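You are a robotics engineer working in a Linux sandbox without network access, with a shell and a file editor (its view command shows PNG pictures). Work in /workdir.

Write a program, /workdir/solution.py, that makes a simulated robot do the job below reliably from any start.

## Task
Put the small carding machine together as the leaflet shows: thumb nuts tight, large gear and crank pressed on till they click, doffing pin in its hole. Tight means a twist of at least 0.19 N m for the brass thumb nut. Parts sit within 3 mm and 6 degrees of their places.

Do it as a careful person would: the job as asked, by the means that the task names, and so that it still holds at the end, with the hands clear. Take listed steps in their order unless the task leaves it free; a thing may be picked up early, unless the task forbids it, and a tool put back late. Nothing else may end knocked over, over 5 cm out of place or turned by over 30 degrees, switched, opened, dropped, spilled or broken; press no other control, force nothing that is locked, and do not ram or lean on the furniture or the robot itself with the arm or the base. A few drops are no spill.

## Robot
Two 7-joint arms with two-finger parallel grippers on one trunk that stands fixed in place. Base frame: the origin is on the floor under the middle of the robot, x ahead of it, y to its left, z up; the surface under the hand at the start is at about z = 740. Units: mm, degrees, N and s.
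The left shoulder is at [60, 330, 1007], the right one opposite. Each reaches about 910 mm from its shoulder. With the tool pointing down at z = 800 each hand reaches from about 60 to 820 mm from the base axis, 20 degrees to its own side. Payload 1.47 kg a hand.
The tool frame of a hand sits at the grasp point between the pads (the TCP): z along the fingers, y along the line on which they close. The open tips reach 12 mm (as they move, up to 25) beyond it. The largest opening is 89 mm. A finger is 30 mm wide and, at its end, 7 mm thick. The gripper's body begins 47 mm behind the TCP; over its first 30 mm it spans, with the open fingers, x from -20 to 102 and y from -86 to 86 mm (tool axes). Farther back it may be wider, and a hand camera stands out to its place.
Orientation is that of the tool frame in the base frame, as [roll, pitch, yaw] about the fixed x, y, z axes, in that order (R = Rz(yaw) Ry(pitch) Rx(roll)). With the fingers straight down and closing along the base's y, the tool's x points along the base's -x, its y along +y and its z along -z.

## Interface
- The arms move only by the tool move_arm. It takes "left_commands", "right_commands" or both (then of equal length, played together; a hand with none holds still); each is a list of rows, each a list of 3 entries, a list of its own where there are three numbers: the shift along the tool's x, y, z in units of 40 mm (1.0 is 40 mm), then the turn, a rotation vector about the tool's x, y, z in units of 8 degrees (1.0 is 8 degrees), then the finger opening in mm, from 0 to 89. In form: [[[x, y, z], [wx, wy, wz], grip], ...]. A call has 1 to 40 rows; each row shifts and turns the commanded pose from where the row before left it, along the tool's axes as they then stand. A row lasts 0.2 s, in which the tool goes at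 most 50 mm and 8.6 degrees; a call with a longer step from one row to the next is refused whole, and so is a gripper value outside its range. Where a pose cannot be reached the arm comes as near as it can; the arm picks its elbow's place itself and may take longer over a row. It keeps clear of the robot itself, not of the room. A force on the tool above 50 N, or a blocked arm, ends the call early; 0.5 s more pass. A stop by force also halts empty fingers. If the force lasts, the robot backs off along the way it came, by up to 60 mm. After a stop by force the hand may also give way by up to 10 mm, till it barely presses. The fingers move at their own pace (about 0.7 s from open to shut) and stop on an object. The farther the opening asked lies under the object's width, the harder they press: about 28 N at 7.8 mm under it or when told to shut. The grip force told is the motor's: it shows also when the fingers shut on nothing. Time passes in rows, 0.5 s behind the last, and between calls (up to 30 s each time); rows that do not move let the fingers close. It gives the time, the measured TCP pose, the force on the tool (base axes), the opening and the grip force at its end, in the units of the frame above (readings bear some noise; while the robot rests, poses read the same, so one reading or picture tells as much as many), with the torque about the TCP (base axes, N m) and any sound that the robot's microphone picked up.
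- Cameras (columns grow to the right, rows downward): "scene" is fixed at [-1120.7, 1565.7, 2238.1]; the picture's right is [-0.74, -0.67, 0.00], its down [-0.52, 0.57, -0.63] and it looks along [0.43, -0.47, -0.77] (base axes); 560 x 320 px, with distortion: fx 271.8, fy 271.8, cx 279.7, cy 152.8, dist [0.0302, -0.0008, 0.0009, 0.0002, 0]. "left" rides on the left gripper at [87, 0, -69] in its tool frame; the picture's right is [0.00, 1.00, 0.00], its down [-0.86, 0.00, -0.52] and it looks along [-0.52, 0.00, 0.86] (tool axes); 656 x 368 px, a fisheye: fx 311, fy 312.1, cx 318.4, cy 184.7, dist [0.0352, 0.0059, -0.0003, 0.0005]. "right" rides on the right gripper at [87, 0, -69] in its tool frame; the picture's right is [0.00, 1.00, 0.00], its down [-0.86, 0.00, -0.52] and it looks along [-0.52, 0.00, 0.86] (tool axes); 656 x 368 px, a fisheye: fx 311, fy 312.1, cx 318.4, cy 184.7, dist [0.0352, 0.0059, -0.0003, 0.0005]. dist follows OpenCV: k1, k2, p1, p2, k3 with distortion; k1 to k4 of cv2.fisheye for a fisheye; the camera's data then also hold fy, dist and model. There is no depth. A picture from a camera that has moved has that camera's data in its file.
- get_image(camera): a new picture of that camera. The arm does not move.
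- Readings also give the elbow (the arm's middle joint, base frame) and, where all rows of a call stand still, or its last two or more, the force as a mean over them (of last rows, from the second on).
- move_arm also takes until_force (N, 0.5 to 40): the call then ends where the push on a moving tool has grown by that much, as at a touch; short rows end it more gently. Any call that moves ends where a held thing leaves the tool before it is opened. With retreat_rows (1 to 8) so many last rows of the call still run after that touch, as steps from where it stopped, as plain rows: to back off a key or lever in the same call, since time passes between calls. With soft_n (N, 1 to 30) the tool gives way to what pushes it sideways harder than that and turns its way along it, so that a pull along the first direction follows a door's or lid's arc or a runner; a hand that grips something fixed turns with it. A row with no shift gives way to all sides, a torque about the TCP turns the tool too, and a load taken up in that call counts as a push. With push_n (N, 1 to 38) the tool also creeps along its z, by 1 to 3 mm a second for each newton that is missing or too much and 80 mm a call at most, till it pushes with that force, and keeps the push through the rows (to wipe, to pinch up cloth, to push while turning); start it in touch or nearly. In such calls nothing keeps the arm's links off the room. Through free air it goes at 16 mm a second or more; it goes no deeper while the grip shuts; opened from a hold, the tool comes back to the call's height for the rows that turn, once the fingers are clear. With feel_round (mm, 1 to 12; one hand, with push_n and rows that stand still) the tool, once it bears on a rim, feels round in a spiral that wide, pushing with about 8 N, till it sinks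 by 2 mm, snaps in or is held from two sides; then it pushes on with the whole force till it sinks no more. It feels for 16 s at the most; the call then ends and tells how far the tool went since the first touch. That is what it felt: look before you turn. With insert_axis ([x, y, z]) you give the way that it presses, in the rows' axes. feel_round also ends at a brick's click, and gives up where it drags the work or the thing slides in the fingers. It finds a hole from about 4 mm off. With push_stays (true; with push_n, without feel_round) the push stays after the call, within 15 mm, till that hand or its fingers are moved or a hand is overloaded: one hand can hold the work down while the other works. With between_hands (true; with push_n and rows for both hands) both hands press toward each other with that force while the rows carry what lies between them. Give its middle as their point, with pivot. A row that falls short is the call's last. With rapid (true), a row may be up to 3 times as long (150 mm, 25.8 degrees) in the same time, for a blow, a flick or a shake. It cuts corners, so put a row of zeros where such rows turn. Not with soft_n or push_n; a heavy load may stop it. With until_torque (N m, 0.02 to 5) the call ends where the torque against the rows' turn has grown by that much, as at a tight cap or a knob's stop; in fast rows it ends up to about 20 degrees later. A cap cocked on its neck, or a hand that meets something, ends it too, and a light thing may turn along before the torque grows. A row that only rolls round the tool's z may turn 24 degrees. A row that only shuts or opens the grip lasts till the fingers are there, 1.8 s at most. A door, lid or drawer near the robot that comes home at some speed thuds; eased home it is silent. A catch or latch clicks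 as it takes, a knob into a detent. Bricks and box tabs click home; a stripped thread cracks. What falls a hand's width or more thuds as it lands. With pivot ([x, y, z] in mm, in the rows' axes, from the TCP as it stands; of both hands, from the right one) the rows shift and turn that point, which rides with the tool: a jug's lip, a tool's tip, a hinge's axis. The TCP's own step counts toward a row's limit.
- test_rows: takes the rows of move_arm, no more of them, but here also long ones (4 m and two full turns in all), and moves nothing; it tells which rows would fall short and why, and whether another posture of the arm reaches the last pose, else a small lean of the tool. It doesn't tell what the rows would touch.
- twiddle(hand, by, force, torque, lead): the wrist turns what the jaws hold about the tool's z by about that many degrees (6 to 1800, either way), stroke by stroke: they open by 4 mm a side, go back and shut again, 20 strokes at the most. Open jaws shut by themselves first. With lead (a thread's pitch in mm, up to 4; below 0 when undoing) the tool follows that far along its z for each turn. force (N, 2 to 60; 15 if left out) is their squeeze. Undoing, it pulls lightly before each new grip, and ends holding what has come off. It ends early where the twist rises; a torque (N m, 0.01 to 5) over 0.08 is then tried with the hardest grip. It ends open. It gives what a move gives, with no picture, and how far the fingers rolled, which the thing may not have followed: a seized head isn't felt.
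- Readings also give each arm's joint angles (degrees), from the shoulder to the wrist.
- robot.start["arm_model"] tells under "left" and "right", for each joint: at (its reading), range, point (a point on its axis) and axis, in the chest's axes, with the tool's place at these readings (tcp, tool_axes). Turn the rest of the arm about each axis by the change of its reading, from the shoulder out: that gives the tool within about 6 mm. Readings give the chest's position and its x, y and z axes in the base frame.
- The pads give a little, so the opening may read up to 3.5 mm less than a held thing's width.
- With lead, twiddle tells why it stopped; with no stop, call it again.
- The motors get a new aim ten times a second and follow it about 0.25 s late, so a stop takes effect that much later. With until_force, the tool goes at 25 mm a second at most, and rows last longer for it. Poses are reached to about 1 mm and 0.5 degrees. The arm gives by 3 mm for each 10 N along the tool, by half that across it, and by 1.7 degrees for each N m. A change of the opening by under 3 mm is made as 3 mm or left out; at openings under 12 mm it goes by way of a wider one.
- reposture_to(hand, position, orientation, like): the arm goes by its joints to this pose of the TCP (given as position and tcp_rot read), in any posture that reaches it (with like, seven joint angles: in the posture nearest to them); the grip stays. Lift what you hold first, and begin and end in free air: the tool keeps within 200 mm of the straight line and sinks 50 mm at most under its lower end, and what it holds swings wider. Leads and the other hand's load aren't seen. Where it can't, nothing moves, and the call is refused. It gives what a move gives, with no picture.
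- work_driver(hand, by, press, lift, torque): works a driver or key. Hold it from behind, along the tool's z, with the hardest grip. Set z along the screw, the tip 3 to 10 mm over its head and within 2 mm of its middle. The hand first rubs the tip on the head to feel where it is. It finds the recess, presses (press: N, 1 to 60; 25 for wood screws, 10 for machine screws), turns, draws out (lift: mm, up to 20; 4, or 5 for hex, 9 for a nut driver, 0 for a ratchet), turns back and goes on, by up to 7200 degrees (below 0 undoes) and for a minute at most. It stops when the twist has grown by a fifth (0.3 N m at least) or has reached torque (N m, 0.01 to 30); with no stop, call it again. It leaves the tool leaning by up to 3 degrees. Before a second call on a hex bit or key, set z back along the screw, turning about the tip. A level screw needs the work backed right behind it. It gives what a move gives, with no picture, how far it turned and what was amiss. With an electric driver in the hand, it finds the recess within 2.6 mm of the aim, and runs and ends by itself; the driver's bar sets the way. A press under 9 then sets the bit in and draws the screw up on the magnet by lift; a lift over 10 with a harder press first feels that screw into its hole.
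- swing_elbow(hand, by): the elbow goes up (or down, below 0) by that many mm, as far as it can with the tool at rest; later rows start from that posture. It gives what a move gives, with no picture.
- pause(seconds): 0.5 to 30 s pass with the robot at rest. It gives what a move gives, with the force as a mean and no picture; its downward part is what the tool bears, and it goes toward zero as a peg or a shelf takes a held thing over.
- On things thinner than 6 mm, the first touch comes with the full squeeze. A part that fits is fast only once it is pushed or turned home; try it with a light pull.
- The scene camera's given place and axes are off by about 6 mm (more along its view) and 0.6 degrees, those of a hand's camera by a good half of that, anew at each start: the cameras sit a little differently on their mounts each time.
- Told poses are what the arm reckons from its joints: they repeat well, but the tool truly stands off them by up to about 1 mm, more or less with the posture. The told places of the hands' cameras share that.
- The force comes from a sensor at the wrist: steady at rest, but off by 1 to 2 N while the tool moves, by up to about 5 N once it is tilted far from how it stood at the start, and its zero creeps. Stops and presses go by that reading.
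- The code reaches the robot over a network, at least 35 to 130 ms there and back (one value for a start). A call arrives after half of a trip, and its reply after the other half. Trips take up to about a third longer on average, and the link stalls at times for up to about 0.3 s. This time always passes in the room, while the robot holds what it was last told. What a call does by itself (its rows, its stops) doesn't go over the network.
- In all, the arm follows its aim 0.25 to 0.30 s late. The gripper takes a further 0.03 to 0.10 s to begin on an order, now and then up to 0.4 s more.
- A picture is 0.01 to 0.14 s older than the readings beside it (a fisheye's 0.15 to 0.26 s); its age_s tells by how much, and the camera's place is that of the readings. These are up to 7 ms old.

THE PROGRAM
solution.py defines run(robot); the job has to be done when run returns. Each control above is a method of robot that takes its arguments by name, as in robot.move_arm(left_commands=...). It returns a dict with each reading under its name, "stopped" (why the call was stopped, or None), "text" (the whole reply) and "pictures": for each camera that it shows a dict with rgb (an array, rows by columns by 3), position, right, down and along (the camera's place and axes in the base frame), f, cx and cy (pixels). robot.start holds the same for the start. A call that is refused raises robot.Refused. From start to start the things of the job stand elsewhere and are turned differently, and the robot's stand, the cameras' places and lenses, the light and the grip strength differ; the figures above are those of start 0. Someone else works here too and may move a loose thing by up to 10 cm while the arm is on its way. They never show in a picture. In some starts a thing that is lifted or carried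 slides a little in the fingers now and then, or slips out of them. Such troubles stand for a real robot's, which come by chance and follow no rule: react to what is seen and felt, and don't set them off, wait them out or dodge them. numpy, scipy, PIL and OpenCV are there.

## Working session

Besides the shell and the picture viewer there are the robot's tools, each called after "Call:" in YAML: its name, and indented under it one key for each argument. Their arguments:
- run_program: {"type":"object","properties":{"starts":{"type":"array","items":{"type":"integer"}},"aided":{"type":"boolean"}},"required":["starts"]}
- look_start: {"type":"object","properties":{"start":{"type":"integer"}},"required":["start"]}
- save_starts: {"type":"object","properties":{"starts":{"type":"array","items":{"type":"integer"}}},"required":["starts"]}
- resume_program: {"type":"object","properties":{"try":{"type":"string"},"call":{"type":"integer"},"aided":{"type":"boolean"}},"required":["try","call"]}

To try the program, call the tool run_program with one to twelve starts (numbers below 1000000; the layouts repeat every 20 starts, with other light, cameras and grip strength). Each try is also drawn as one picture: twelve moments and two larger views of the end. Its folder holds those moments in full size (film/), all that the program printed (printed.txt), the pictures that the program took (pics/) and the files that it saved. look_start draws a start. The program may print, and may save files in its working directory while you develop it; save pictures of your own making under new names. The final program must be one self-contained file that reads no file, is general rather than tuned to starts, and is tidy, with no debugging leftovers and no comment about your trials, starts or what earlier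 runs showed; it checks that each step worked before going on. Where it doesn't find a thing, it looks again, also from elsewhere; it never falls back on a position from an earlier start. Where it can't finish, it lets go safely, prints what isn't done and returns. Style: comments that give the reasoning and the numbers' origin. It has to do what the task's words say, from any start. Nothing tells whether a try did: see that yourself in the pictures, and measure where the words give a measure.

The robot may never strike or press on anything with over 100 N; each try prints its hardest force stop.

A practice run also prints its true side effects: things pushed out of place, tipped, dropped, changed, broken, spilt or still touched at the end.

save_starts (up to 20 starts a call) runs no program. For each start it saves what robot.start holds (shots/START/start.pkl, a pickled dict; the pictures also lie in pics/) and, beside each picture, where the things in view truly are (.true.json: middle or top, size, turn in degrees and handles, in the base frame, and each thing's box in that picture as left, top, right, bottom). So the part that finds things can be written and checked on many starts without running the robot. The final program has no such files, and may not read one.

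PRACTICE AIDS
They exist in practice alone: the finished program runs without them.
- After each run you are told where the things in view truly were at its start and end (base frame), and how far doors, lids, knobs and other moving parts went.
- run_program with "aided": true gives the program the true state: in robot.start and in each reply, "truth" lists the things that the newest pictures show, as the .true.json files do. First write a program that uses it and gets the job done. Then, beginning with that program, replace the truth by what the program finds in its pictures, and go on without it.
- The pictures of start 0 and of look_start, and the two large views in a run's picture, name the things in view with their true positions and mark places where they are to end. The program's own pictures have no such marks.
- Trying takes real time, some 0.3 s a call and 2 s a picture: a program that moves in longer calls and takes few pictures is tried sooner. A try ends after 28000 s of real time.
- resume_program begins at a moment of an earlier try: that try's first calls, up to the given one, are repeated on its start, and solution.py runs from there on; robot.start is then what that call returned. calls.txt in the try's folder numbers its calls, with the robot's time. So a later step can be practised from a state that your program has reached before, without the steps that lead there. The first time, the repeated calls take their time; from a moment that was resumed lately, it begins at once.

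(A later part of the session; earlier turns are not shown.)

```bash
cd /workdir && cat src/10* src/20* src/25* src/27*
```

```text
import collections
import copy
import functools
import itertools

import cv2
import numpy as np
from scipy import ndimage
from scipy.spatial.transform import Rotation

# ----------------------------------------------------------------------------
# Poses are 4 x 4 matrices in mm; angles are in degrees.
# ----------------------------------------------------------------------------

X, Y, Z = np.eye(3)
TABLE = 740.0


def pose(place=(0, 0, 0), axes=None):
    T = np.eye(4)
    T[:3, 3] = place
    if axes is not None:
        T[:3, :3] = axes
    return T


def shift(x=0.0, y=0.0, z=0.0):
    return pose((x, y, z))


def turn(axis, angle):
    return pose(axes=cv2.Rodrigues(np.radians(angle) * np.asarray(axis, float))[0])


def inverse(T):
    return pose(-T[:3, :3].T @ T[:3, 3], T[:3, :3].T)


def apply(T, points):
    return np.asarray(points, float) @ T[:3, :3].T + T[:3, 3]


def apply_each(poses, points):
    return points @ poses[:, :3, :3].transpose(0, 2, 1) + poses[:, None, :3, 3]


def unit(v):
    v = np.asarray(v, float)
    return v / (np.linalg.norm(v, axis=-1, keepdims=True) + 1e-12)


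def dot(a, b):
    return (a * b).sum(-1)


def moved(T, by):
    """T displaced by a vector in the base frame."""
    return pose(by) @ T


def nudge(x):
    """The pose of a shift x[:3] and a rotation vector x[3:]."""
    return pose(x[:3], cv2.Rodrigues(np.radians(np.asarray(x[3:6], float)))[0])


def rotation_vector(T):
    return Rotation.from_matrix(T[:3, :3]).as_rotvec(degrees=True)


def gap(A, B):
    """Distance and angle between two poses."""
    return np.linalg.norm(A[:3, 3] - B[:3, 3]), np.linalg.norm(rotation_vector(inverse(A) @ B))


def angle_between(a, b):
    return np.degrees(np.arccos(np.clip(dot(unit(a), unit(b)), -1, 1)))


def angle_about(axis, a, b):
    """The turn about axis that takes a to b."""
    return np.degrees(np.arctan2(dot(np.cross(a, b), axis), dot(a, b) - dot(a, axis) * dot(b, axis)))


def between(A, B, share):
    return pose(A[:3, 3] + (B - A)[:3, 3] * share, (A @ turn(rotation_vector(inverse(A) @ B), share))[:3, :3])


def heading(v):
    return np.degrees(np.arctan2(v[..., 1], v[..., 0]))


def wrap(angle):
    return (angle + 180) % 360 - 180


def swing(a, b):
    """The smallest turn that takes direction a to direction b."""
    axis = np.cross(a, b)
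    if np.linalg.norm(axis) < 1e-9:
        axis = np.cross(a, X if abs(unit(a)[0]) < 0.9 else Y)
    return turn(unit(axis), angle_between(a, b))


def standing(x, y, z, yaw=0.0):
    return shift(x, y, z) @ turn(Z, yaw)


DOWN = turn(Y, 180)


def down(x, y, z, yaw=0.0):
    """A tool pose with the fingers down, closing along y turned by yaw; the camera looks along yaw."""
    return standing(x, y, z, yaw) @ DOWN


# ----------------------------------------------------------------------------
# Shapes: unions of boxes and of rods along z. They give the edges that are
# matched in pictures, tell what hides what, and keep the hands off things.
# ----------------------------------------------------------------------------

class Shape:
    def __init__(self, boxes=(), rods=(), holes=(), lines=(), step=2.5):
        """boxes: (x0, x1, y0, y1, z0, z1); rods: (x, y, radius, z0, z1); holes: (x, y, radius, z) of
        their mouths; lines: bare edges, as boxes with one length; step: between the points on edges."""
        self.boxes = np.sort(np.array(boxes, float).reshape(-1, 3, 2), axis=2)
        self.rods = np.array(rods, float).reshape(-1, 5)
        self.holes = np.array(holes, float).reshape(-1, 4)
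        self.lines = np.sort(np.array(lines, float).reshape(-1, 3, 2), axis=2)
        self.step = step
        around = [[(x - r, x + r), (y - r, y + r), (z0, z1)] for x, y, r, z0, z1 in self.rods]
        self.bounds = np.concatenate([self.boxes, self.lines, np.array(around).reshape(-1, 3, 2)])
        self.low, self.high = self.bounds[..., 0].min(0), self.bounds[..., 1].max(0)
        self.middle = (self.low + self.high) / 2
        self.radius = np.linalg.norm(self.high - self.low) / 2
        self.corners = np.array([c for bound in self.bounds for c in itertools.product(*bound)])

    def _along(self, a, b):
        n = max(2, int(np.linalg.norm(np.subtract(b, a)) / self.step + 0.37))
        return np.asarray(a, float) + (np.arange(n)[:, None] + 0.5) / n * np.subtract(b, a)

    def _ring(self, x, y, r, z):
        n = max(12, int(2 * np.pi * r / self.step))
        t = np.arange(n) * 2 * np.pi / n
        out = np.stack([np.cos(t), np.sin(t), 0 * t], 1)
        return out * r + (x, y, z), out

    def edges(self):
        found = []

        def add_if_creased(points, u, v):
            # At a crease, one or three of the four quadrants round the edge are solid.
            solid = sum(self.distance(points + 0.2 * (i * u + j * v)) < 0 for i in (-1, 1) for j in (-1, 1))
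            found.append(np.hstack([points, np.cross(u, v) + 0 * points])[solid % 2 == 1])

        for box in self.boxes:
            for k in range(3):
                u, v = (k + 1) % 3, (k + 2) % 3
                for at_u, at_v in itertools.product(box[u], box[v]):
                    ends = np.zeros((2, 3))
                    ends[:, k], ends[:, u], ends[:, v] = box[k], at_u, at_v
                    add_if_creased(self._along(*ends), np.eye(3)[u], np.eye(3)[v])
        for x, y, r, z0, z1 in self.rods:
            for z in (z0, z1):
                add_if_creased(*self._ring(x, y, r, z), Z)
        for hole in self.holes:
            points, out = self._ring(*hole)
            found.append(np.hstack([points, np.cross(Z, out)]))
        for a, b in self.lines.transpose(0, 2, 1):
            points = self._along(a, b)
            found.append(np.hstack([points, unit(b - a) + 0 * points]))
        return np.concatenate(found)

    def skin(self):
        """Points all over the surface, some 4 mm apart."""
        def spread(a, b):
            return np.linspace(a, b, int((b - a) / 4 + 0.37) + 2)
        points = [np.stack(np.meshgrid(*[spread(*side) for side in box]), -1).reshape(-1, 3) for box in self.boxes]
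        for x, y, r, z0, z1 in self.rods:
            for z in spread(z0, z1):
                for radius in (spread(0, r) if z in (z0, z1) else [r]):
                    t = np.linspace(0, 2 * np.pi, int(radius * np.pi / 2) + 7)[1:]
                    points.append(np.stack([x + radius * np.cos(t), y + radius * np.sin(t), z + 0 * t], 1))
        points = np.concatenate(points)
        return points[self.distance(points) > -0.1]

    def distance(self, points):
        """Distance of points from the surface; below zero inside."""
        p = np.ascontiguousarray(np.transpose(points))
        beyond = [np.maximum(box[:, :1] - p, p - box[:, 1:]) for box in self.boxes]
        beyond += [np.array([np.hypot(p[0] - x, p[1] - y) - r, np.maximum(z0 - p[2], p[2] - z1)])
                   for x, y, r, z0, z1 in self.rods]
        return np.min([np.sqrt((np.maximum(d, 0) ** 2).sum(0)) + np.minimum(d.max(0), 0) for d in beyond], 0)

    def hides(self, points, eye, grow=-0.15):
        """Which points lie behind this shape (grown by so much), as seen from eye."""
        hidden = np.zeros(len(points), bool)
        p = np.ascontiguousarray(points.T)
        d = eye[:, None] - p
        d[np.abs(d) < 1e-9] = 1e-9
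        for box in self.boxes:
            a, b = (box[:, :1] - grow - p) / d, (box[:, 1:] + grow - p) / d
            hidden |= np.maximum(np.minimum(a, b).max(0), 0) < np.minimum(np.maximum(a, b).min(0), 1)
        flat = d[0] ** 2 + d[1] ** 2
        for x, y, r, z0, z1 in self.rods:
            u, v = p[0] - x, p[1] - y
            mid = -(u * d[0] + v * d[1]) / flat
            half = np.sqrt(np.maximum(mid ** 2 - (u ** 2 + v ** 2 - (r + grow) ** 2) / flat, 0))
            a, b = (z0 - grow - p[2]) / d[2], (z1 + grow - p[2]) / d[2]
            hidden |= (np.maximum(np.maximum(np.minimum(a, b), mid - half), 0)
                       < np.minimum(np.minimum(np.maximum(a, b), mid + half), 1))
        return hidden

    def outline(self, eye):
        """Rows of (point, direction) along all edges and all rods' sides, as seen from eye."""
        found = [self.edges]
        for x, y, r, z0, z1 in self.rods:
            far = np.hypot(eye[0] - x, eye[1] - y)
            if far > 1.5 * r:
                toward = np.array([eye[0] - x, eye[1] - y, 0]) / far
                for side in (-1, 1):
                    out = toward * r / far + side * np.cross(Z, toward) * np.sqrt(1 - (r / far) ** 2)
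                    points = self._along((x, y, z0), (x, y, z1)) + r * out
                    found.append(np.hstack([points, Z + 0 * points]))
        return np.concatenate(found)


def mirrored(boxes, axis):
    """The boxes and their mirror images along one axis."""
    sign = np.ones(6)
    sign[2 * axis:2 * axis + 2] = -1
    return [*boxes, *(np.array(box) * sign for box in boxes)]


def finger_tip(width):
    """How far the tips reach beyond the TCP. They swing on links 55 mm long, which gives the
    12 mm at the full opening and the 25 mm at most that the robot's data name."""
    return np.sqrt(55 ** 2 - (width / 2 - 9) ** 2) - 30


@functools.lru_cache(maxsize=None)
def hand_shape(width, whole=True):
    """The hand in the tool frame at a given opening, measured with the other hand's camera.
    Unless whole, only what its own camera can see: fingers, links (as steps) and palm."""
    tip, inner = finger_tip(width), width / 2
    finger = [(-15, 15, inner, inner + 7, tip - 44, tip), (-10, 10, inner, inner + 14, tip - 44, tip - 8),
              (-16, 16, inner, inner + 16, -50, tip - 42)]
    joint, knuckle = np.array([inner + 16, tip - 42]), np.array([55 + 0.36 * width, -35 - 0.38 * width])
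    for k in (1, 2, 3):
        out, back = joint + (knuckle - joint) * (k / 3, (k - 0.8) / 3)
        finger.append((-12, 12, inner, out, -80, back))
    body = [(-22, 22, -52, 52, -80, -47)]
    if whole:
        body += [(-37, 37, -52, 52, -160, -70), (72, 112, -18, 18, -105, -66), (37, 90, -8, 8, -135, -90),
                 (-60, -30, -20, 20, -130, -78), (-50, 50, -50, 50, -290, -160)]
    return Shape(mirrored(finger, 1) + body)


# The wide open fingers' outline as their own camera sees it, in the tool frame. Its points are set
# close, so that it outweighs the far things in a calibration.
FINGERS = Shape(lines=mirrored([(15.3, 15.3, 52.2, 52.2, -4, 8), (15.3, 15.3, 47.4, 51.2, 9.9, 9.9),
                                (-12, 12, 44.9, 44.9, 10.5, 10.5), (-14.9, -14.9, 44.9, 44.9, -14, 7)], 1), step=0.15)


class Thing:
    def __init__(self, shape, T, kind=None, worth=0.0):
        self.shape, self.T, self.kind = shape, T, kind
        self.worth = worth  # how well the pictures bore it out
        self.seat = None  # its pose in the frame, once it is built in

    @property
    def middle(self):
        return apply(self.T, self.shape.middle)

    @property
    def top(self):
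        return apply(self.T, self.shape.skin)[:, 2].max()


def clearance(shape, T, things, enough=10.0):
    """The least distance between a shape at T and the things, up to enough."""
    least, back = enough, inverse(T)
    for thing in things:
        if shape.distance(apply(back, [thing.middle]))[0] < thing.shape.radius + least:
            points = apply(back @ thing.T, thing.shape.skin).T.copy()
            for bounds in np.stack([shape.low, shape.high], 1)[None], shape.bounds:
                low, high = bounds[..., :1] - max(least, 0), bounds[..., 1:] + max(least, 0)
                points = points[:, ((points > low) & (points < high)).all(1).any(0)]
            if points.size:
                least = min(least, shape.distance(points.T).min())
    return least


# ----------------------------------------------------------------------------
# The kit, measured from pictures. The frame's x runs from the pan's end to the
# drum's, the gears go on its -y side, and its z starts at the table. Round
# parts have their axis along z; the others have their origin under their middle.
# ----------------------------------------------------------------------------

WALL_Y, WALL_TOP, ROLLER_X, DRUM_X, SHAFT_Z = 61.0, 84.3, -19.0, 60.0, 78.0
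STUDS_X, STUD_TOP, PIN_X, RAIL_TOP = (-99.0, 140.0), 105.3, -143.0, 96.3

FRAME = Shape(
    mirrored([(-159.7, 159.7, 52, 69.8, 0, 62.2), (-159.7, -31.5, 52, 69.8, 62.2, WALL_TOP),
              (-6.4, 47.4, 52, 69.8, 62.2, WALL_TOP), (72.5, 159.7, 52, 69.8, 62.2, WALL_TOP)], 1)
    + [(-159.7, -147, -52, 52, 8.6, 60.3), (-147, -135, -52, 52, 8.6, 50.2), (-60, -47, -52, 52, 25, 50.2),
       (-47, -43, -52, 52, 25, 53.3), (138, 158, -52, 52, 8.6, 35.3), (-159.7, 159.7, -52, 52, 6, 8.6)],
    [(x, y, 2.5, WALL_TOP, STUD_TOP) for x in STUDS_X for y in (-WALL_Y, WALL_Y)],
    [(PIN_X, WALL_Y, 2.8, WALL_TOP)], step=6)
TRAY = Shape([(-170, 170, -130, 130, 0, 6)] + mirrored([(166, 170, -130, 130, 6, 12.5)], 0)
             + mirrored([(-170, 170, 126, 130, 6, 12.5)], 1), step=10)
RACK = Shape([(-12, 12, -51, 51, 0, 24.4)], step=4)
BLOCK = Shape([(-12, 12, -12.4, 12.4, 0, 9.3)] + mirrored(mirrored(
    [(6, 12, 0, 12.4, 9.3, 22), (12, 15.9, 9.5, 12.4, 0, 22)], 1), 0), step=2)
PAN = Shape([(-49, 49, -50.8, 50.8, 0, 2.8), (-49, -46.2, -50.8, 50.8, 2.8, 42)]
            + mirrored([(-46.2, 30, 49, 50.8, 2.8, 14.2)], 1), step=4)
ROLLER = Shape(rods=[(0, 0, 18, -45, 45), (0, 0, 4.4, -79, 75), (0, 0, 3.8, 75, 93)], step=3)
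DRUM = Shape(rods=[(0, 0, 49.5, -45, 45), (0, 0, 4.4, -79, 75), (0, 0, 3.8, 75, 108)], step=4)
RAIL = Shape([(-131, 131, -8.8, 8.8, 0, 12)], holes=[
    (s * x, 0, r, z) for s in (-1, 1) for x, r in ((119.5, 3.5), (39.5, 4.2)) for z in (0, 12)], step=4)
NUT = Shape(rods=[(0, 0, 12.5, 6.6, 18), (0, 0, 7.2, 0, 6.6)], holes=[(0, 0, 3.2, 0), (0, 0, 3.2, 18)], step=2)
SMALL_GEAR = Shape(rods=[(0, 0, 19.4, 0, 8), (0, 0, 10.6, 8, 17.8)], holes=[(0, 0, 4, 0), (0, 0, 4, 17.8)], step=2)
LARGE_GEAR = Shape(rods=[(0, 0, 60.4, 0, 8), (0, 0, 12.7, 8, 27.7)], holes=[(0, 0, 4, 0), (0, 0, 4, 27.7)], step=3)
CRANK = Shape([(0, 60, -7.1, 7.1, 0, 6)], [(0, 0, 11.8, 0, 15.8), (52, 0, 8, 10, 55)],
              [(0, 0, 4, 0), (0, 0, 4, 15.8)], step=2)
POST = Shape(rods=[(0, 0, 6.9, 10.5, 60), (0, 0, 3.4, 0, 70)], step=2)
BRUSH = Shape([(-11, 11, -74, 74, 13, 26), (-7, 7, -45, 45, 0, 13)],
              holes=[(0, y, 4.5, z) for y in (-WALL_Y, WALL_Y) for z in (13, 26)], step=3)
PIN = Shape(rods=[(0, 0, 2.5, 0, 58), (0, 0, 6.7, 58, 80), (0, 0, 8.3, 80, 118)], step=2.5)


# A surface's ranges of hue (degrees: 0 is red, 90 yellow), saturation and lightness (natural logs
# of channel ratios), after the cast of camera and light is taken out by the table's colour.
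Paint = collections.namedtuple("Paint", "hue saturation lightness")
ANY_HUE = (-180, 180)
GREEN = Paint((115, 150), (0.08, 0.2), (-0.6, 0.4))
BRONZE = Paint((45, 63), (0.4, 1.7), (-1.3, 0.4))
BRASS = Paint((69, 95), (0.25, 1.5), (-0.9, 1))
WOOD = Paint((50, 65), (0.25, 0.9), (-0.9, 0.5))
BROWN = Paint((30, 46), (0.18, 0.55), (-1.2, 0.1))
ORANGE = Paint((38, 62), (0.7, 2.2), (-1.3, 0.4))
RUST = Paint((29, 39), (0.4, 0.85), (-0.9, 0.2))
RED = Paint((10, 26), (0.45, 1.3), (-1.3, 0.3))
WHITE = Paint(ANY_HUE, (0, 0.1), (0.3, 2))
SLATE = Paint(ANY_HUE, (0, 0.08), (-1, -0.27))
BLACK = Paint(ANY_HUE, (0, 0.4), (-2.5, -0.8))


class Kind:
    """A kind of thing. count: how many there are; sure: a worth in pictures that wrong poses don't
    reach; paint: what it is sought by, and painted the piece that bears it; telling: the piece that
    shows which way round it lies; rests: the ways it can lie, the usual one first; floors: the heights
    it can lie at (table, a tray's floor, its rim or chocks); period: the turn about z after which it
    looks the same (0 if round); flips: whether it does so upside down."""

    def __init__(self, name, count, shape, sure, paint=None, painted=None, telling=None, rests=(),
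                 floors=(0, 6, 13), period=360, flips=False):
        self.name, self.count, self.shape, self.sure, self.floors, self.period = name, count, shape, sure, floors, period
        self.paint, self.painted, self.telling = paint, painted or shape, telling
        self.rests = [moved(R, -Z * apply(R, shape.skin)[:, 2].min()) for R in rests or [np.eye(4)]]
        self.flat_rests = [R for R in self.rests if np.abs(R[2, :3]).max() > 0.99]
        self.sides = [np.eye(4)] + [pose(shape.middle) @ turn(X, 180) @ pose(-shape.middle)] * flips
        # What lies on its round side is carried without rolling it over.
        step = period or (15 if self.rests[0][2, 2] > 0.5 else 360)
        self.twins = [turn(Z, angle) @ side for angle in range(0, 360, step) for side in self.sides]

    def deviation(self, A, B):
        """Distance and angle between two poses, leaving out turns that change nothing."""
        distance = np.linalg.norm(apply(A, self.shape.middle) - apply(B, self.shape.middle))
        if self.period:
            return distance, min(gap(A @ S, B)[1] for S in self.twins)
        return distance, min(angle_between((A @ S)[:3, 2], B[:3, 2]) for S in self.sides)

    def levelled(self, T):
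        """T laid flat, if it is as near to that as a fit can tell."""
        middle = pose(apply(T, self.shape.middle))
        ups = [(R @ S)[2, :3] for R in self.flat_rests for S in self.twins] if self.period else [
            np.sign(T[2, 2]) * Z, unit(T[2, :3] * (1, 1, 0))]
        up = T[:3, :3] @ max(ups, key=lambda up: up @ T[2, :3])
        tilt = angle_between(up, Z)
        if tilt > 5 or np.radians(tilt) * self.shape.radius > 1.5:
            return T
        return middle @ swing(up, Z) @ inverse(middle) @ T


def tipped(axis, *angles):
    return [turn(axis, angle) for angle in angles]


def rod(radius, z0, z1, x=0):
    return Shape(rods=[(x, 0, radius, z0, z1)], step=1.5)


KINDS = {kind.name: kind for kind in [
    Kind("tray", 2, TRAY, 0.42, floors=[0], period=180),
    Kind("frame", 1, FRAME, 0.5, floors=[0]),
    Kind("drum", 1, DRUM, 0.42, RUST, rod(49.5, -45, 45), rod(3.8, 82, 108), tipped(X, 90, 32), [8], 0),
    Kind("large gear", 1, LARGE_GEAR, 0.5, ORANGE, rests=tipped(X, 0, 155), period=0),
    Kind("small gear", 1, SMALL_GEAR, 0.55, ORANGE, rests=tipped(X, 0, 180, 132, 25), period=0),
    Kind("roller", 1, ROLLER, 0.42, SLATE, rod(18, -45, 45), rod(3.8, 81, 93), tipped(X, 90), [8], 0),
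    Kind("crank", 1, CRANK, 0.5, WOOD, rod(8, 10, 55, 52), rests=tipped(X, 0, 90, -90), floors=[4]),
    Kind("pan", 1, PAN, 0.5, WHITE, Shape(PAN.boxes[:1])),
    Kind("brush", 1, BRUSH, 0.55, WHITE, Shape(BRUSH.boxes[:1]), rests=tipped(Y, 0, 90, 180), period=180),
    Kind("rail", 2, RAIL, 0.53, BROWN, rests=tipped(X, 0, 25, 90), period=180, flips=True),
    Kind("rack", 1, RACK, 0.52, WOOD, floors=[6], period=180),
    Kind("pin", 1, PIN, 0.42, RED, rod(7.5, 58, 118), rests=tipped(X, 0, 90), floors=[5], period=0),
    Kind("post", 2, POST, 0.45, BLACK, rod(6.9, 10.5, 60), rests=tipped(X, 0, 90), floors=[20, 3], period=0, flips=True),
    Kind("nut", 4, NUT, 0.57, BRASS, rests=tipped(X, 0, 25, 50, 90, 180), floors=[0, 6], period=0),
    Kind("block", 4, BLOCK, 0.49, BRONZE, rests=tipped(X, 0, 90, 180) + tipped(Y, 90), floors=[0, 6], period=180)]}
```

```bash
cd /workdir && cat src/40* src/45* src/50*
```

```text
# ----------------------------------------------------------------------------
# The room: the table, the walls or shelves beside it, and the leaflet at its back.
# ----------------------------------------------------------------------------

class Room:
    LEAFLET_LEAN, LEAFLET_TOP = 0.4, TABLE + 285  # to be safe: it leans back by 0.58 and is 265 high

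    def __init__(self, pictures, things):
        grid = plan_grid((150, -950), (1150, 950), 5, TABLE)
        bare = cv2.morphologyEx(np.uint8(bare_table(pictures, grid) > 0.5), cv2.MORPH_OPEN, np.ones((4, 4)))
        _, labels, stats, _ = cv2.connectedComponentsWithStats(bare)
        bare = (bare > 0) & (stats[labels, cv2.CC_STAT_AREA] > 600)
        self.low, self.high = grid[bare].min(0)[:2], grid[bare].max(0)[:2]

        # The leaflet is the largest patch that is neither bare nor near the trays or the frame.
        points = grid.reshape(-1, 3)
        unknown = ~bare.ravel() & (self.inset(points) > 10)
        for thing in things:
            unknown &= thing.shape.distance(apply(inverse(thing.T), points)) > 15
        unknown = cv2.morphologyEx(np.uint8(unknown).reshape(bare.shape), cv2.MORPH_OPEN, np.ones((9, 9)))
        count, labels, stats, _ = cv2.connectedComponentsWithStats(unknown)
        leaflet = labels == 1 + np.argmax(stats[1:, cv2.CC_STAT_AREA]) if count > 1 else unknown > 0
        # Its foot, as an x for each y, widened by 20 mm to either side.
        self.ys = grid[0, :, 1]
        self.foot = cv2.erode(np.float32(np.where(leaflet, grid[..., 0], 2000).min(0)), np.ones((9, 1))).ravel()

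    def inset(self, points):
        """How far within the table's edges points lie."""
        return np.minimum(points[..., :2] - self.low, self.high - points[..., :2]).min(-1)

    def before_leaflet(self, points):
        foot = np.interp(points[..., 1], self.ys, self.foot) + self.LEAFLET_LEAN * (points[..., 2] - TABLE)
        return np.maximum(foot - points[..., 0], points[..., 2] - self.LEAFLET_TOP)

    def space(self, points):
        """How far points keep from the leaflet and from the walls, which may stand right at the table's sides."""
        y = points[..., 1]
        return np.minimum(np.minimum(y - self.low[1], self.high[1] - y), self.before_leaflet(points))
# ----------------------------------------------------------------------------
# How the parts can be held, and where they go.
# ----------------------------------------------------------------------------

# T: the tool in the part's frame; width: the part's between the pads; cost: how much worse it is
# than the best one; final: whether the part can be built in when held so.
Grasp = collections.namedtuple("Grasp", "T width cost final")


def grasps(point, across, toward, width, depth, final=(), spins=(0, 180), slides=(0, -9, 9), cost=0, pitches=None):
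    """Grasps of a point, with the pads closing across and the fingers pointing toward, their tips so
    deep beyond it. They may be spun about the fingers' direction, pitched about the closing line and
    slid along the pads' width. final lists the pitches fit for building in, the best first."""
    start = pose(point, np.array([np.cross(across, toward), across, toward]).T)
    best = final[0] if final else 0
    return [Grasp(start @ turn(Z, spin) @ turn(Y, pitch) @ shift(slide, 0, depth - finger_tip(width)), width,
                  cost + min(abs(pitch - best), 60) / 15 + abs(slide) / 5, pitch in final)
            for spin in spins for pitch in pitches or {*final, *range(-180, 180, 15)} for slide in slides]


def by_the_shaft(at, rolls, pitches):
    """Grasps across a long shaft, rolled about it from upright and with the hand leaning off the part's body."""
    return [grasp for roll in rolls for spin, sign in ((0, 1), (180, -1)) for pitch in pitches for grasp in grasps(
        (0, 0, at), apply(turn(Z, roll), X), apply(turn(Z, roll), -Y), 7.6, 9, [sign * pitch], [spin], [0],
        abs(abs(roll) - abs(rolls[0])) / 3, [sign * pitch])]


def across_the_rail(at, roll):
    R = turn(X, roll)
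    return grasps((at, 0, 6), apply(R, Y), apply(R, -Z), np.abs(apply(R, Y)) @ (0, 17.6, 12), 3, slides=[0],
                  cost=abs(at) / 40 + (roll % 90 > 0), pitches=[0, 180])


ROUND = range(0, 360, 15)
UPRIGHT_OR_LYING = (0, -15, 15, -45, 45, -60, 60)  # posts and pin can't be stood on the table to be gripped anew
HUB_PITCHES = (-10, -15, -20)  # keep the wrist off the table while a gear goes on sideways
GRASPS = {
    "block": grasps((0, 0, 15), Y, -Z, 24.8, 5, [0]) + grasps((0, 0, 13), X, -Z, 31.8, 4, cost=1)
    + grasps((0, 0, 11), Z, Y, 22, 4, cost=1),
    "pan": grasps((-47.6, 0, 24), X, -Z, 2.8, 10, [0]),
    # The drum is wider than the hand opens. Its 0.4 N m would twist its shaft between upright pads, which
    # hold 0.3 N m by friction; with the hand rolled, most of it bears on their faces instead.
    "drum": by_the_shaft(93, (65, -65, 60, -60, 55, -55, 50, -50), (12, 0)),
    # Next to the drum there is no room for fingers round the roller.
    "roller": by_the_shaft(91, (15, -15, 20, -20, 10, -10, 0), [0]) + grasps((0, 0, 0), X, -Y, 42.9, 8, pitches=[0]),
    "rail": [grasp for x in (-27, 27) for grasp in grasps((x, 0, 9), Y, -Z, 17.6, 3, [0], slides=[0])]
    + [grasp for x in (-90, -60, 0, 60, 90) for roll in (0, -20, 20, 90) for grasp in across_the_rail(x, roll)],
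    "nut": grasps((0, 0, 12.3), Y, -Z, 26, 4.3, [0], ROUND),
    "small gear": grasps((0, 0, 14.5), Y, -Z, 21.2, 3.1, HUB_PITCHES, ROUND, [0])
    + grasps((0, 0, 5), Y, -Z, 37, 2.5, spins=range(0, 360, 30), cost=2),
    "large gear": grasps((0, 0, 20), Y, -Z, 25.4, 8, HUB_PITCHES, ROUND, [0]),
    "crank": grasps((0, 0, 10), Y, -Z, 23.6, 4.5, HUB_PITCHES, (0, -30, 30), [0])
    + grasps((0, 0, 7.9), Z, Y, 15.8, 2, pitches=[0, 180], cost=1)
    + grasps((52, 0, 42), Y, -Z, 16, 4, spins=range(0, 360, 30), cost=1),
    "post": grasps((0, 0, 52), Y, -Z, 13.8, 6, UPRIGHT_OR_LYING, ROUND),
    "brush": grasps((0, 0, 19.5), X, -Z, 22, 5.5, [0], slides=(0, -15, 15)) + grasps((0, 0, 19.5), Z, X, 24, 5, cost=2),
    "pin": grasps((0, 0, 98), Y, -Z, 16.5, 7, UPRIGHT_OR_LYING, ROUND)}
# Pairs of grasps that have the frame's middle between them: by its end bars, or by its walls.
FRAME_GRASPS = [pair for one, other in [
    [((-147.3, 0, 44), X, 24.7), ((148, 0, 27), X, 20)],
    *[[((near, y, 76), Y, 17.8), ((far, -y, 76), Y, 17.8)] for near, far in ((-125, 115), (-70, 95)) for y in (-WALL_Y, WALL_Y)]]
    for pair in itertools.product(*[grasps(point, across, -Z, width, 7, slides=[0], pitches=[0])
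                                    for point, across, width in (one, other)])]

# T: the part's place in the frame; way: the direction it comes from; lead: how far out it may first
# touch; stop: how far out it is let go; push: the force that takes it home, if it is felt in.
Seat = collections.namedtuple("Seat", "name T lead stop push way", defaults=(0, 0, Z))
SIDES = (-WALL_Y, WALL_Y)
ALONG_SHAFT = turn(X, 90)
HANGING = ALONG_SHAFT @ turn(Z, -90)
CLICKING = ("large gear", "crank")
# In the leaflet's order.
SEATS = [
    *[Seat("block", shift(x, y, 62.2), 22, push=10) for x in (DRUM_X, ROLLER_X) for y in SIDES],
    Seat("pan", shift(-97, 0, 50.2), 35),
    Seat("drum", shift(DRUM_X, 0, SHAFT_Z) @ ALONG_SHAFT, 60),
    Seat("roller", shift(ROLLER_X, 0, SHAFT_Z) @ ALONG_SHAFT, 30),
    # The roller is in the inner finger's way, so a rail slides the last bit down its studs by itself.
    *[Seat("rail", shift(20.5, y, WALL_TOP), 21, stop=11) for y in SIDES],
    # The thread takes a nut 3 mm down its stud.
    *[Seat("nut", shift(x, y, RAIL_TOP), 9, stop=5.8, push=5) for x, y in zip(STUDS_X * 2, SIDES + SIDES[::-1])],
    Seat("small gear", shift(DRUM_X, -75, SHAFT_Z) @ HANGING, 33, push=12, way=-Y),
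    Seat("large gear", shift(ROLLER_X, -75, SHAFT_Z) @ HANGING, 18, push=20, way=-Y),
    Seat("crank", shift(DRUM_X, -93, SHAFT_Z) @ HANGING, 15, push=20, way=-Y),
    *[Seat("post", shift(DRUM_X, y, RAIL_TOP - 10.5), 10.5, push=8) for y in SIDES],
    Seat("brush", shift(DRUM_X, 0, 132.8), 10),
    Seat("pin", shift(PIN_X, WALL_Y, 28), 56, push=6)]
# ----------------------------------------------------------------------------
# The arms.
# ----------------------------------------------------------------------------

# From robot.start["arm_model"]: the links' lengths and how far each is bent off its own axis,
# and the wrist joint's place behind the TCP and beside the tool's axis.
UPPER_ARM, UPPER_BEND, FOREARM, FOREARM_BEND = 297.7, np.radians(10.2), 351.2, np.radians(12.7)
HAND_LENGTH, WRIST_OFFSET = 247.0, 76.0

SINK_STEP = 15  # mm a row downward: a stop comes 0.25 s late, and the arm is as stiff as 3 N/mm

Posture = collections.namedtuple("Posture", "joints elbow wrist reached")


class Trouble(Exception):
    """A step did not go as it should."""


class Arm:
    def __init__(self, robot, side):
        self.robot, self.side = robot, side
        self.outward = 1 if side == "left" else -1
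        self.shoulder = np.array([60.0, 330.0 * self.outward, 1007.0])
        self.tint = None
        self.grip = 89.0
        self.held = None  # the thing in the fingers,
        self.hold = None  # its pose in the tool frame,
        self.grasp = None  # how it was taken,
        self.origin = None  # where from,
        self.load = 0.0  # its weight,
        self.way_out = Z  # and the direction that frees it
        self.read(robot.start)
        camera = robot.start["pictures"][side]
        axes = Rotation.from_matrix(np.transpose([camera["right"], camera["down"], camera["along"]])).as_matrix()
        self.mount = inverse(self.T) @ pose(camera["position"], axes)

    def read(self, reply):
        def reading(name):
            return reply[f"{self.side}_{name}"]
        self.T = pose(reading("position"), Rotation.from_euler("xyz", reading("tcp_rot"), degrees=True).as_matrix())
        self.force, self.torque = np.array(reading("ft_force")), np.array(reading("wrist_torque"))
        self.width, self.squeeze = reading("width"), reading("grip_force")
        self.joints = np.array(reading("joint angles"))
        self.reply = reply
        if self.held:
            self.held.T = self.T @ self.hold
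        return reply["stopped"]

    def posture(self, T):
        """The posture for a tool pose, or for an array of them, with the elbow upright over the line
        from shoulder to wrist. The wrist's offset depends on where the forearm comes from, hence
        the few rounds."""
        x, z, tcp = T[..., :3, 0], T[..., :3, 2], T[..., :3, 3]
        offset = unit(np.cross(z, np.cross(tcp - self.shoulder + 300 * Z * z[..., 2:], z)))
        for _ in range(5):
            wrist = tcp - HAND_LENGTH * z - WRIST_OFFSET * offset
            way = wrist - self.shoulder
            reach = np.linalg.norm(way, axis=-1)
            span, slope = np.clip(reach, 150, UPPER_ARM + FOREARM - 1), np.arccos(way[..., 2] / reach)
            upper = slope - np.arccos((span ** 2 + UPPER_ARM ** 2 - FOREARM ** 2) / (2 * span * UPPER_ARM))
            fore = slope + np.arccos((span ** 2 + FOREARM ** 2 - UPPER_ARM ** 2) / (2 * span * FOREARM)) + FOREARM_BEND
            out = unit(way * (1, 1, 0))
            upper_axis, fore_axis = (out * np.sin(a)[..., None] + Z * np.cos(a)[..., None] for a in (upper, fore))
            hinge = unit(np.cross(fore_axis, z))
            offset = np.cross(z, hinge)
        q = np.stack([heading(out), np.degrees(upper - UPPER_BEND), 0 * upper, np.degrees(fore - upper + UPPER_BEND),
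                      angle_about(fore_axis, np.cross(Z, out), hinge), angle_between(fore_axis, z),
                      angle_about(z, offset, x)], -1)
        q[..., ::2] *= -self.outward
        return Posture(q, self.shoulder + UPPER_ARM * upper_axis, wrist, (reach > 165) & (reach < UPPER_ARM + FOREARM - 6))

    def axes_at(self, q):
        """The tool's orientation at these joint angles."""
        signed = np.where(np.arange(7) % 2, q, -self.outward * np.asarray(q)) + (0, 0, 0, 0, 0, 0, 180)
        return functools.reduce(np.matmul, map(turn, (Z, Y, Z, Y, Z, Y, Z), signed))[:3, :3]

    def path(self, A, B, step, spin):
        """Poses from A to B, at most step and spin apart. Large turns go the way round that the
        last joint allows."""
        distance, angle = gap(A, B)
        a, b = self.posture(np.array([A, B])).joints
        if abs(a[6] - b[6]) > 120 and angle > 15:
            half = pose((A[:3, 3] + B[:3, 3]) / 2, self.axes_at((a + b) / 2))
            return self.path(A, half, step, spin) + self.path(half, B, step, spin)
        count = 1 + int(max(distance / step, angle / spin, (A[2, 3] - B[2, 3]) / SINK_STEP))
        return [between(A, B, (k + 1) / count) for k in range(count)]

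    def rows(self, goals, step, spin):
        poses = []
        for start, goal in zip([self.T, *goals], goals):
            poses += self.path(start, goal, step, spin) + [goal]  # the row of rest keeps corners sharp
        return self.rows_through(poses)

    def rows_through(self, poses):
        steps = [inverse(A) @ B for A, B in zip([self.T, *poses], poses)]
        return [[(D[:3, 3] / 40).tolist(), (rotation_vector(D) / 8).tolist(), self.grip] for D in steps]

    def still(self, count=1):
        return [[[0, 0, 0], [0, 0, 0], self.grip]] * count

    def play(self, rows, **options):
        """Run the rows; gives the reason if they were stopped."""
        for first in range(0, len(rows), 40):
            stopped = self.read(self.robot.move_arm(**{f"{self.side}_commands": rows[first:first + 40]}, **options))
            if stopped:
                return stopped
        return None

    def go(self, *goals, step=45, spin=8):
        """Move through free air. Rows add up small errors, so a long way may need a second go."""
        stopped = self.play(self.rows(goals, step, spin))
        if not stopped and 2 < gap(self.T, goals[-1])[0] < 15:
            stopped = self.play(self.rows(goals[-1:], step, spin))
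        distance, angle = gap(self.T, goals[-1])
        if stopped or distance > 4 or angle > 3:
            raise Trouble(f"the {self.side} arm did not get through: {stopped or 'out of reach'}")

    def straighten(self, T):
        """Go to T by the joints, so as to arrive with the elbow upright."""
        angles = Rotation.from_matrix(T[:3, :3]).as_euler("xyz", degrees=True)
        self.read(self.robot.reposture_to(hand=self.side, position=T[:3, 3].tolist(), orientation=angles.tolist(),
                                          like=self.posture(T).joints.tolist()))

    def raise_elbow(self):
        """The arm lets its elbow drift sideways, toward the wall too; the third joint shows it."""
        if abs(self.joints[2]) > 30:
            self.read(self.robot.swing_elbow(hand=self.side, by=150))

    def creep(self, goal, force=4, step=3):
        """Move gently till the goal or a touch; tells whether it touched."""
        return bool(self.play(self.rows([goal], step, 2), until_force=force))

    @property
    def empty(self):
        """Whether the fingers have closed past what they took. The pads give by up to 3.5 mm."""
        return self.width < max(self.grasp.width - 3.5, 1)

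    def check_grip(self):
        if self.empty:
            raise Trouble(f"the {self.held.kind.name} has left the fingers")

    def jaws(self, width):
        self.grip = float(np.clip(width, 0, 89))
        self.play(self.still(2))

    def rest(self, seconds=0.5):
        self.read(self.robot.pause(seconds=seconds))

    def look(self):
        data = self.robot.get_image(camera=self.side)["pictures"][self.side]
        return Picture(data, self.T, self.width, self.mount, self.tint)

    def easy_yaw(self, point):
        """The yaw of a hand that points down at this point with its last joint in the middle."""
        return heading(self.shoulder - point)
```

```bash
cd /workdir && cat src/60*
```

```text
# ----------------------------------------------------------------------------
# The bench: what stands where, and planning round it. Costs are in points; one
# point is about as bad as tilting a grasp by 15 degrees.
# ----------------------------------------------------------------------------

NEVER = np.inf
STANDOFF = 45  # from here a grasp is approached with the force watched
HOVER = 25  # a part is looked at this far before it can touch its seat
TRAVEL_ROOM = 12
STEEPEST = 72  # degrees of the tool from upright; beyond, the hand meets the table
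JOINT_LIMITS = np.array([165, 108, 180, 176, 165, 165, 166])  # 5 to 10 degrees inside the arm's ranges
JOINT_EASE = np.array([120, 80, 180, 150, 80, 125, 100])  # beyond these the arm starts to swing its elbow

REGRASP_COST = 5
FRAME_LIFT = 24  # over the trays' rims, which are 12.5 high
FRAME_SPARE = 18  # by which the jaws are wider than the frame's bars as they near them
FOOTPRINT = np.array([(x, y, 0) for x in np.linspace(-160, 160, 33) for y in np.linspace(-70, 70, 15)
                      if abs(x) == 160 or abs(y) == 70])  # the frame's outline

# final: whether the goal is the thing's seat
Move = collections.namedtuple("Move", "arm grasp opening goal final")


def cheapest(options, further):
    """Of (cost, option) pairs, the option that is cheapest with its further cost added, and that total."""
    best, least = None, NEVER
    for cost, option in sorted(options, key=lambda pair: pair[0]):
        if cost >= least:
            break
        cost += further(option)
        if cost < least:
            best, least = option, cost
    return best, least


def tilt_of(T):
    return angle_between(T[..., :3, 2], -Z)


def tightness(room):
    return NEVER if room < 0.5 else 0.7 * max(0, 5 - room)


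def release_width(grasp):
    """Clear of the part, and not under the 12 mm that the jaws can go to directly."""
    return max(grasp.width + 6, 12)


class Bench:
    def __init__(self, robot):
        self.robot, self.arms = robot, [Arm(robot, "left"), Arm(robot, "right")]
        self.things, self.trays, self.frame, self.room = [], [], None, None
        self.frame_known_to = None  # the arm that has looked at it since it last moved
        self.failed = []  # (arm, tool pose) of grasps that came to nothing

    def others(self, *left_out):
        return [thing for thing in self.things if thing not in left_out]

    def loose(self, name):
        return [thing for thing in self.things if thing.kind.name == name and thing.seat is None]

    def move_frame(self, T):
        self.frame.T = T
        for thing in self.things:
            if thing.seat is not None:
                thing.T = T @ thing.seat

    def strain(self, arm, T):
        """The cost of the arm's posture at a pose, or at an array of them. Wrist and elbow are about
        60 and 100 mm thick to the side."""
        joints, elbow, wrist, reached = arm.posture(T)
        possible = (reached & (np.abs(joints) < JOINT_LIMITS).all(-1) & (joints[..., 5] > 10)
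                    & (self.room.space(wrist) > 70) & (elbow[..., 1] > self.room.low[1] + 110))
        stretch = np.maximum(np.linalg.norm(wrist - arm.shoulder, axis=-1) - 600, 0)
        across = np.maximum(-arm.outward * T[..., 1, 3] - 80, 0)  # into the other arm's half of the table
        return np.where(possible, (np.maximum(np.abs(joints) - JOINT_EASE, 0).sum(-1) + stretch + across) / 20, NEVER)

    def space(self, shape, T, obstacles, enough):
        corners = apply(T, shape.corners if len(shape.boxes) else shape.skin[::7])
        room = min(enough, corners[:, 2].min() - TABLE, self.room.space(corners).min() - 8)
        return room if room < -3 else clearance(shape, T, obstacles, room)

    def hand_room(self, arm, T, opening, obstacles, enough=5):
        hands = [Thing(hand_shape(89), other.T) for other in self.arms if other is not arm]
        return self.space(hand_shape(round(opening)), T, obstacles + hands, enough)

    def travel_room(self, arm, T):
        """The room for the hand, with what it holds, at T."""
        obstacles = self.others(arm.held)
        room = min(self.hand_room(arm, T, width, obstacles, TRAVEL_ROOM)
                   for width in {round(arm.width), round(arm.width if arm.held else arm.grip)})
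        return min(room, self.space(arm.held.shape, T @ arm.hold, obstacles, TRAVEL_ROOM)) if arm.held else room

    def route(self, arm, goal):
        """Waypoints to the goal: straight if there is room, else over the top, and no higher than
        needed, as what slips should not fall far."""
        def raised(T, z):
            inward = unit((arm.shoulder - T[:3, 3]) * (1, 1, 0))
            poses = [moved(T, Z * (z - T[2, 3]) + back * inward) for back in (0, 30, 60, 100, -40, 160, 240)]
            return next((P for P in poses if self.strain(arm, P) < NEVER), poses[0])

        needed = min(self.travel_room(arm, arm.T), self.travel_room(arm, goal)) - 1
        low, high = sorted((arm.T[2, 3], goal[2, 3]))
        for z in [*np.arange(low, high - 15, 50), *high + np.array([0, 30, 60, 100, 150, 210, 280])]:
            via = [raised(T, z) for T in (arm.T, goal) if T[2, 3] < z - 3]
            poses = [T for A, B in zip([arm.T, *via], [*via, goal]) for T in arm.path(A, B, 15, 8)]
            if arm.posture(np.array(poses)).reached.all() and all(self.travel_room(arm, T) >= needed for T in poses):
                return [*via, goal]
        raise Trouble(f"no way for the {arm.side} arm")

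    def viewpoint(self, arm, point, yaw, height):
        """A pose with the tool about so high over a point and the camera looking at it along yaw."""
        inward = unit((arm.shoulder - point) * (1, 1, 0))
        options = [(up / 40 + abs(back) / 30 + abs(turned) / 12, down(*point + back * inward + Z * (height + up), yaw + turned))
                   for up in (0, 30, 60, 100, 150) for back in (0, 40, 80, 130, 200, -40, -80) for turned in (0, -20, 20, -45, 45)]
        T, _ = cheapest(options, lambda T: self.strain(arm, T) + (self.travel_room(arm, T) < TRAVEL_ROOM and NEVER))
        if T is None:
            raise Trouble(f"the {arm.side} arm finds no place to look from")
        return T

    def plan(self, thing, goals, way, lead, final):
        """The cheapest move that takes a thing to one of the goals, which it nears by lead from the
        direction way; and its cost."""
        arms, obstacles = self.arms, self.others(thing)
        choice = [g for g in GRASPS[thing.kind.name] if g.final >= final and tilt_of(thing.T @ g.T) < STEEPEST]
        if not choice or not goals:
            return None, NEVER
        holds = np.array([grasp.T for grasp in choice])
        picks, puts = thing.T @ holds, np.array(goals)[:, None] @ holds
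        costs = np.array([grasp.cost for grasp in choice]) + tilt_of(picks) / 30
        if not final:
            costs = costs + np.where(tilt_of(puts) < STEEPEST, tilt_of(puts) / 30, NEVER)
        costs = np.array([
            costs + self.bad_luck(arm, picks)
            + np.maximum(self.strain(arm, picks), self.strain(arm, picks @ shift(0, 0, -STANDOFF)))
            + np.maximum(self.strain(arm, puts), self.strain(arm, moved(puts, way * (lead + HOVER)))) for arm in arms])

        known = {}

        def room_cost(arm, opening, poses):
            """Round things have many grasps that come to the same poses of the hand, so these are remembered."""
            key = arm, opening, (np.round(poses, 2) + 0).tobytes()
            if key not in known:
                costs = (tightness(self.hand_room(arm, T, opening, obstacles)) for T in poses)
                known[key] = NEVER if (first := next(costs)) == NEVER else max(first, *costs)
            return known[key]

        @functools.cache
        def pick_cost(arm, k):
            """The cost of the room round a grasp, and the best opening: 6 mm a side to spare, or else 3."""
            options = [(NEVER, 0)]
            for opening, cost in (choice[k].width + 12, 0), (choice[k].width + 6, 1):
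                if clearance(hand_shape(round(opening)), picks[k], [thing], 1) > 0.5:
                    poses = [picks[k] @ shift(0, 0, -back) for back in (0, 20, STANDOFF)]
                    options.append((cost + room_cost(arm, opening, poses), opening))
            return min(options)

        def further(option):
            a, g, k = option
            T, cost = puts[g, k], pick_cost(arms[a], k)[0]
            return cost if cost == NEVER else cost + room_cost(
                arms[a], release_width(choice[k]), [T, moved(T, way * lead / 2), T @ shift(0, 0, -20)])

        best, cost = cheapest(zip(costs[costs < NEVER], np.argwhere(costs < NEVER)), further)
        if best is None:
            return None, NEVER
        a, g, k = best
        return Move(arms[a], choice[k], pick_cost(arms[a], k)[1], goals[g], final), cost

    def bad_luck(self, arm, picks):
        """The cost of grasps that are much like ones that came to nothing."""
        return sum(4 * ((np.linalg.norm((picks - T)[:, :3, 3], axis=1) < 8) & (dot(picks[:, :3, 0], T[:3, 0]) > 0.94))
                   for who, T in self.failed if who is arm)

    def plan_direct(self, thing, seat):
        """The move that takes a thing to its seat in one grasp, and its cost."""
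        F = self.frame.T
        goals = [F @ pose(seat.way * seat.stop) @ seat.T @ twin for twin in thing.kind.twins]
        return self.plan(thing, goals, F[:3, :3] @ seat.way, seat.lead - seat.stop, True)

    def plan_next(self, thing, seat, stages=2):
        """The next move that gets a thing nearer to its seat, and the cost of all the way there. Where it
        can't well be taken straight there, it is laid on a free place first: the usual way up if that can
        be done, else any way from which it can."""
        best, least = self.plan_direct(thing, seat)
        for number, rest in enumerate(thing.kind.flat_rests[:None if stages > 1 else stages]):
            if least < (REGRASP_COST + 3 if number == 0 else NEVER):
                break
            goals = self.free_places(thing, rest)
            for _ in range(6):
                move, cost = self.plan(thing, goals, Z, 10, False)
                if move is None or cost + REGRASP_COST >= least:
                    break
                origin, thing.T = thing.T, move.goal
                cost += REGRASP_COST + self.plan_next(thing, seat, min(number, 1))[1]
                thing.T = origin
                if cost < least:
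                    best, least = move, cost
                goals = [T for T in goals if thing.kind.deviation(T, move.goal)[0] > 10]
        return best, least

    def distances(self, above, obstacles):
        """A function that tells how far points lie, in plan, from whatever stands higher than above."""
        cell, low = 2.5, self.room.low - 300
        free = np.ones(np.int32((self.room.high + 300 - low) / cell), np.uint8)

        def cells(points):
            index = np.clip(np.int32((points[..., :2] - low) / cell), 0, np.array(free.shape) - 1)
            return index[..., 0], index[..., 1]

        for thing in obstacles:
            points = apply(thing.T, thing.shape.skin)
            free[cells(points[points[:, 2] > TABLE + above])] = 0
        away = cv2.distanceTransform(free, cv2.DIST_L2, 5) * cell
        return lambda points: away[cells(points)]

    def free_places(self, thing, rest):
        """Poses of a thing on free spots of the table with room for a hand: the nearest to it, and
        the nearest to the frame."""
        away = self.distances(0, self.others(thing))
        grid = plan_grid(self.room.low, (740, self.room.high[1]), 20, TABLE).reshape(-1, 3)
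        grid = grid[(away(grid) > 36) & (self.room.inset(grid) > 55) & (self.room.space(grid) > 110)]
        centred = moved(rest, -apply(rest, thing.shape.middle) * (1, 1, 0))
        turned = np.array([turn(Z, yaw) @ centred for yaw in range(0, 360, 30)])
        points = apply_each(turned, thing.shape.skin[::1 + len(thing.shape.skin) // 60]) + grid[:, None, None]
        fits = ((away(points) > 18) & (self.room.inset(points) > 25) & (self.room.space(points) > 25)).all(-1)
        spots = []
        for centre in thing.middle, self.frame.middle:
            wanted = len(spots) + 4
            for k in np.argsort(np.linalg.norm(grid - centre, axis=1)):
                if len(spots) < wanted and fits[k].any() and all(np.linalg.norm(grid[k] - grid[j]) > 70 for j in spots):
                    spots.append(k)
        return [moved(T, grid[k]) for k in spots for T in turned[fits[k]]]

    def frame_place(self):
        """Where the frame is best built on: gear side toward the right arm, all studs in easy reach of
        the left one, and room on both sides for the hands."""
        left, right = self.arms
        places = np.array([self.frame.T] + [standing(self.room.low[0] + x, y, TABLE, yaw) for x in range(170, 300, 10)
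                                            for y in range(-120, 150, 10) for yaw in range(-5, 16, 5)])
        low, tall = (self.distances(above, self.others(self.frame)) for above in (0, 25))
        outline = apply_each(places, FOOTPRINT)
        room = np.minimum.reduce([low(outline), self.room.inset(outline) + 10, self.room.space(outline) - 25]).min(1)
        beside = apply_each(places, np.array([(x, y, 0) for x in range(-80, 121, 20) for y in (-150, -110, 95)]))
        costs = np.where(room > 12, np.maximum(35 - room, 0) / 10, NEVER) + np.maximum(35 - tall(beside).min(1), 0) / 10
        costs += np.linalg.norm((places - self.frame.T)[:, :3, 3], axis=1) / 200 + (np.arange(len(places)) > 0)
        for x, y in itertools.product(STUDS_X, SIDES):
            costs += np.minimum(self.strain(left, places @ down(x, y, 160, 150)), 4)
        for seat in SEATS:
            if seat.way[1]:
                costs += np.minimum(self.strain(right, places @ seat.T @ GRASPS[seat.name][0].T), 20) / 4
            elif seat.name == "drum":
                holds = np.array([grasp.T for grasp in GRASPS["drum"]])
                picks = np.array([grasp.cost for grasp in GRASPS["drum"]]) + sum(
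                    self.strain(right, drum.T @ holds) for drum in self.loose("drum"))
                costs += np.minimum((picks + self.strain(right, (places @ seat.T)[:, None] @ holds)).min(1), 20)
        return places[np.argmin(costs)]

    def frame_paths(self, goal):
        """Ways for the frame to its goal, lifted over the trays' rims and turning either way round, each
        with its cost. The turn goes on evenly, and dynamic programming finds the shifts that keep it
        clearest of things."""
        cell, half = 10, 32
        tall = self.distances(FRAME_LIFT - 6, self.others(self.frame))
        start, yaw = self.frame.T[:3, 3], heading(self.frame.T[:3, 0])
        grid = plan_grid(start - cell * half, start + cell * (half + 0.5), cell, TABLE + FRAME_LIFT)
        stride = 0.05 * np.hypot(*np.mgrid[-1:2, -1:2])

        @functools.cache
        def crowding(yaw):
            points = grid[:, :, None] + apply(turn(Z, yaw), FOOTPRINT)
            room = np.minimum.reduce([tall(points), self.room.space(points) - 10, self.room.inset(points) + 50]).min(-1)
            return (np.maximum(35 - room, 0) / 15) ** 2 + 10 * np.maximum(5 - room, 0)

        short = wrap(heading(goal[:3, 0]) - yaw)
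        for angle in [short] + [short - 360 * np.sign(short)] * int(abs(short) > 60):
            yaws = yaw + np.r_[np.zeros(12), np.linspace(0, angle, int(abs(angle) / 4) + 2), np.full(25, angle)]
            totals = [np.full(grid.shape[:2], 1e6)]
            totals[0][half, half] = 0
            for value in yaws[1:]:
                totals.append(ndimage.grey_erosion(totals[-1], structure=-stride) + crowding(value))
            cells = [np.clip(np.int32(np.round((goal[:2, 3] - start[:2]) / cell)) + half, 0, 2 * half)]
            for total in totals[-2::-1]:
                i, j = cells[-1]
                around = np.pad(total, 1, constant_values=1e6)[i:i + 3, j:j + 3] + stride
                cells.append(cells[-1] + np.unravel_index(np.argmin(around), (3, 3)) - 1)
            states = np.array([(*grid[tuple(c)], value) for c, value in zip(cells[::-1], yaws)])
            states = states[np.r_[True, np.diff(states, axis=0).any(1)]]
            states[1:-1] = (states[:-2] + states[1:-1] + states[2:]) / 3
            yield np.array([standing(*state) for state in states]), totals[-1][tuple(cells[0])]

    def plan_carry(self, goal):
        """The frame's path to its goal, and a grasp for each hand."""
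        def strain(arm, tools):
            # A jump in the last joint's angle would be a pass through its stop.
            jump = np.abs(np.diff(arm.posture(tools).joints[:, 6])).max(initial=0) > 90
            return NEVER if jump else self.strain(arm, np.r_[tools, moved(tools[[0, -1]], 60 * Z)]).max()

        def room_cost(option):
            path, pair = option
            hands = [Thing(hand_shape(round(grasp.width + FRAME_SPARE)), grasp.T) for grasp in pair]
            return tightness(clearance(hands[0].shape, hands[0].T, hands[1:], 30) - 25) + sum(
                tightness(min(self.space(hand.shape, F @ hand.T, self.others(self.frame), 10) - 5
                              for F in (self.frame.T, *path[::3], goal))) for hand in hands)

        options = [(cost + len(path) / 30 + sum(strain(arm, path @ grasp.T) for arm, grasp in zip(self.arms, pair)), (path, pair))
                   for path, cost in self.frame_paths(goal) if cost < 100
                   for pair in FRAME_GRASPS + [pair[::-1] for pair in FRAME_GRASPS]]
        best, _ = cheapest(options, room_cost)
        if best is None:
            raise Trouble("no way was found to turn the frame")
        return best
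```

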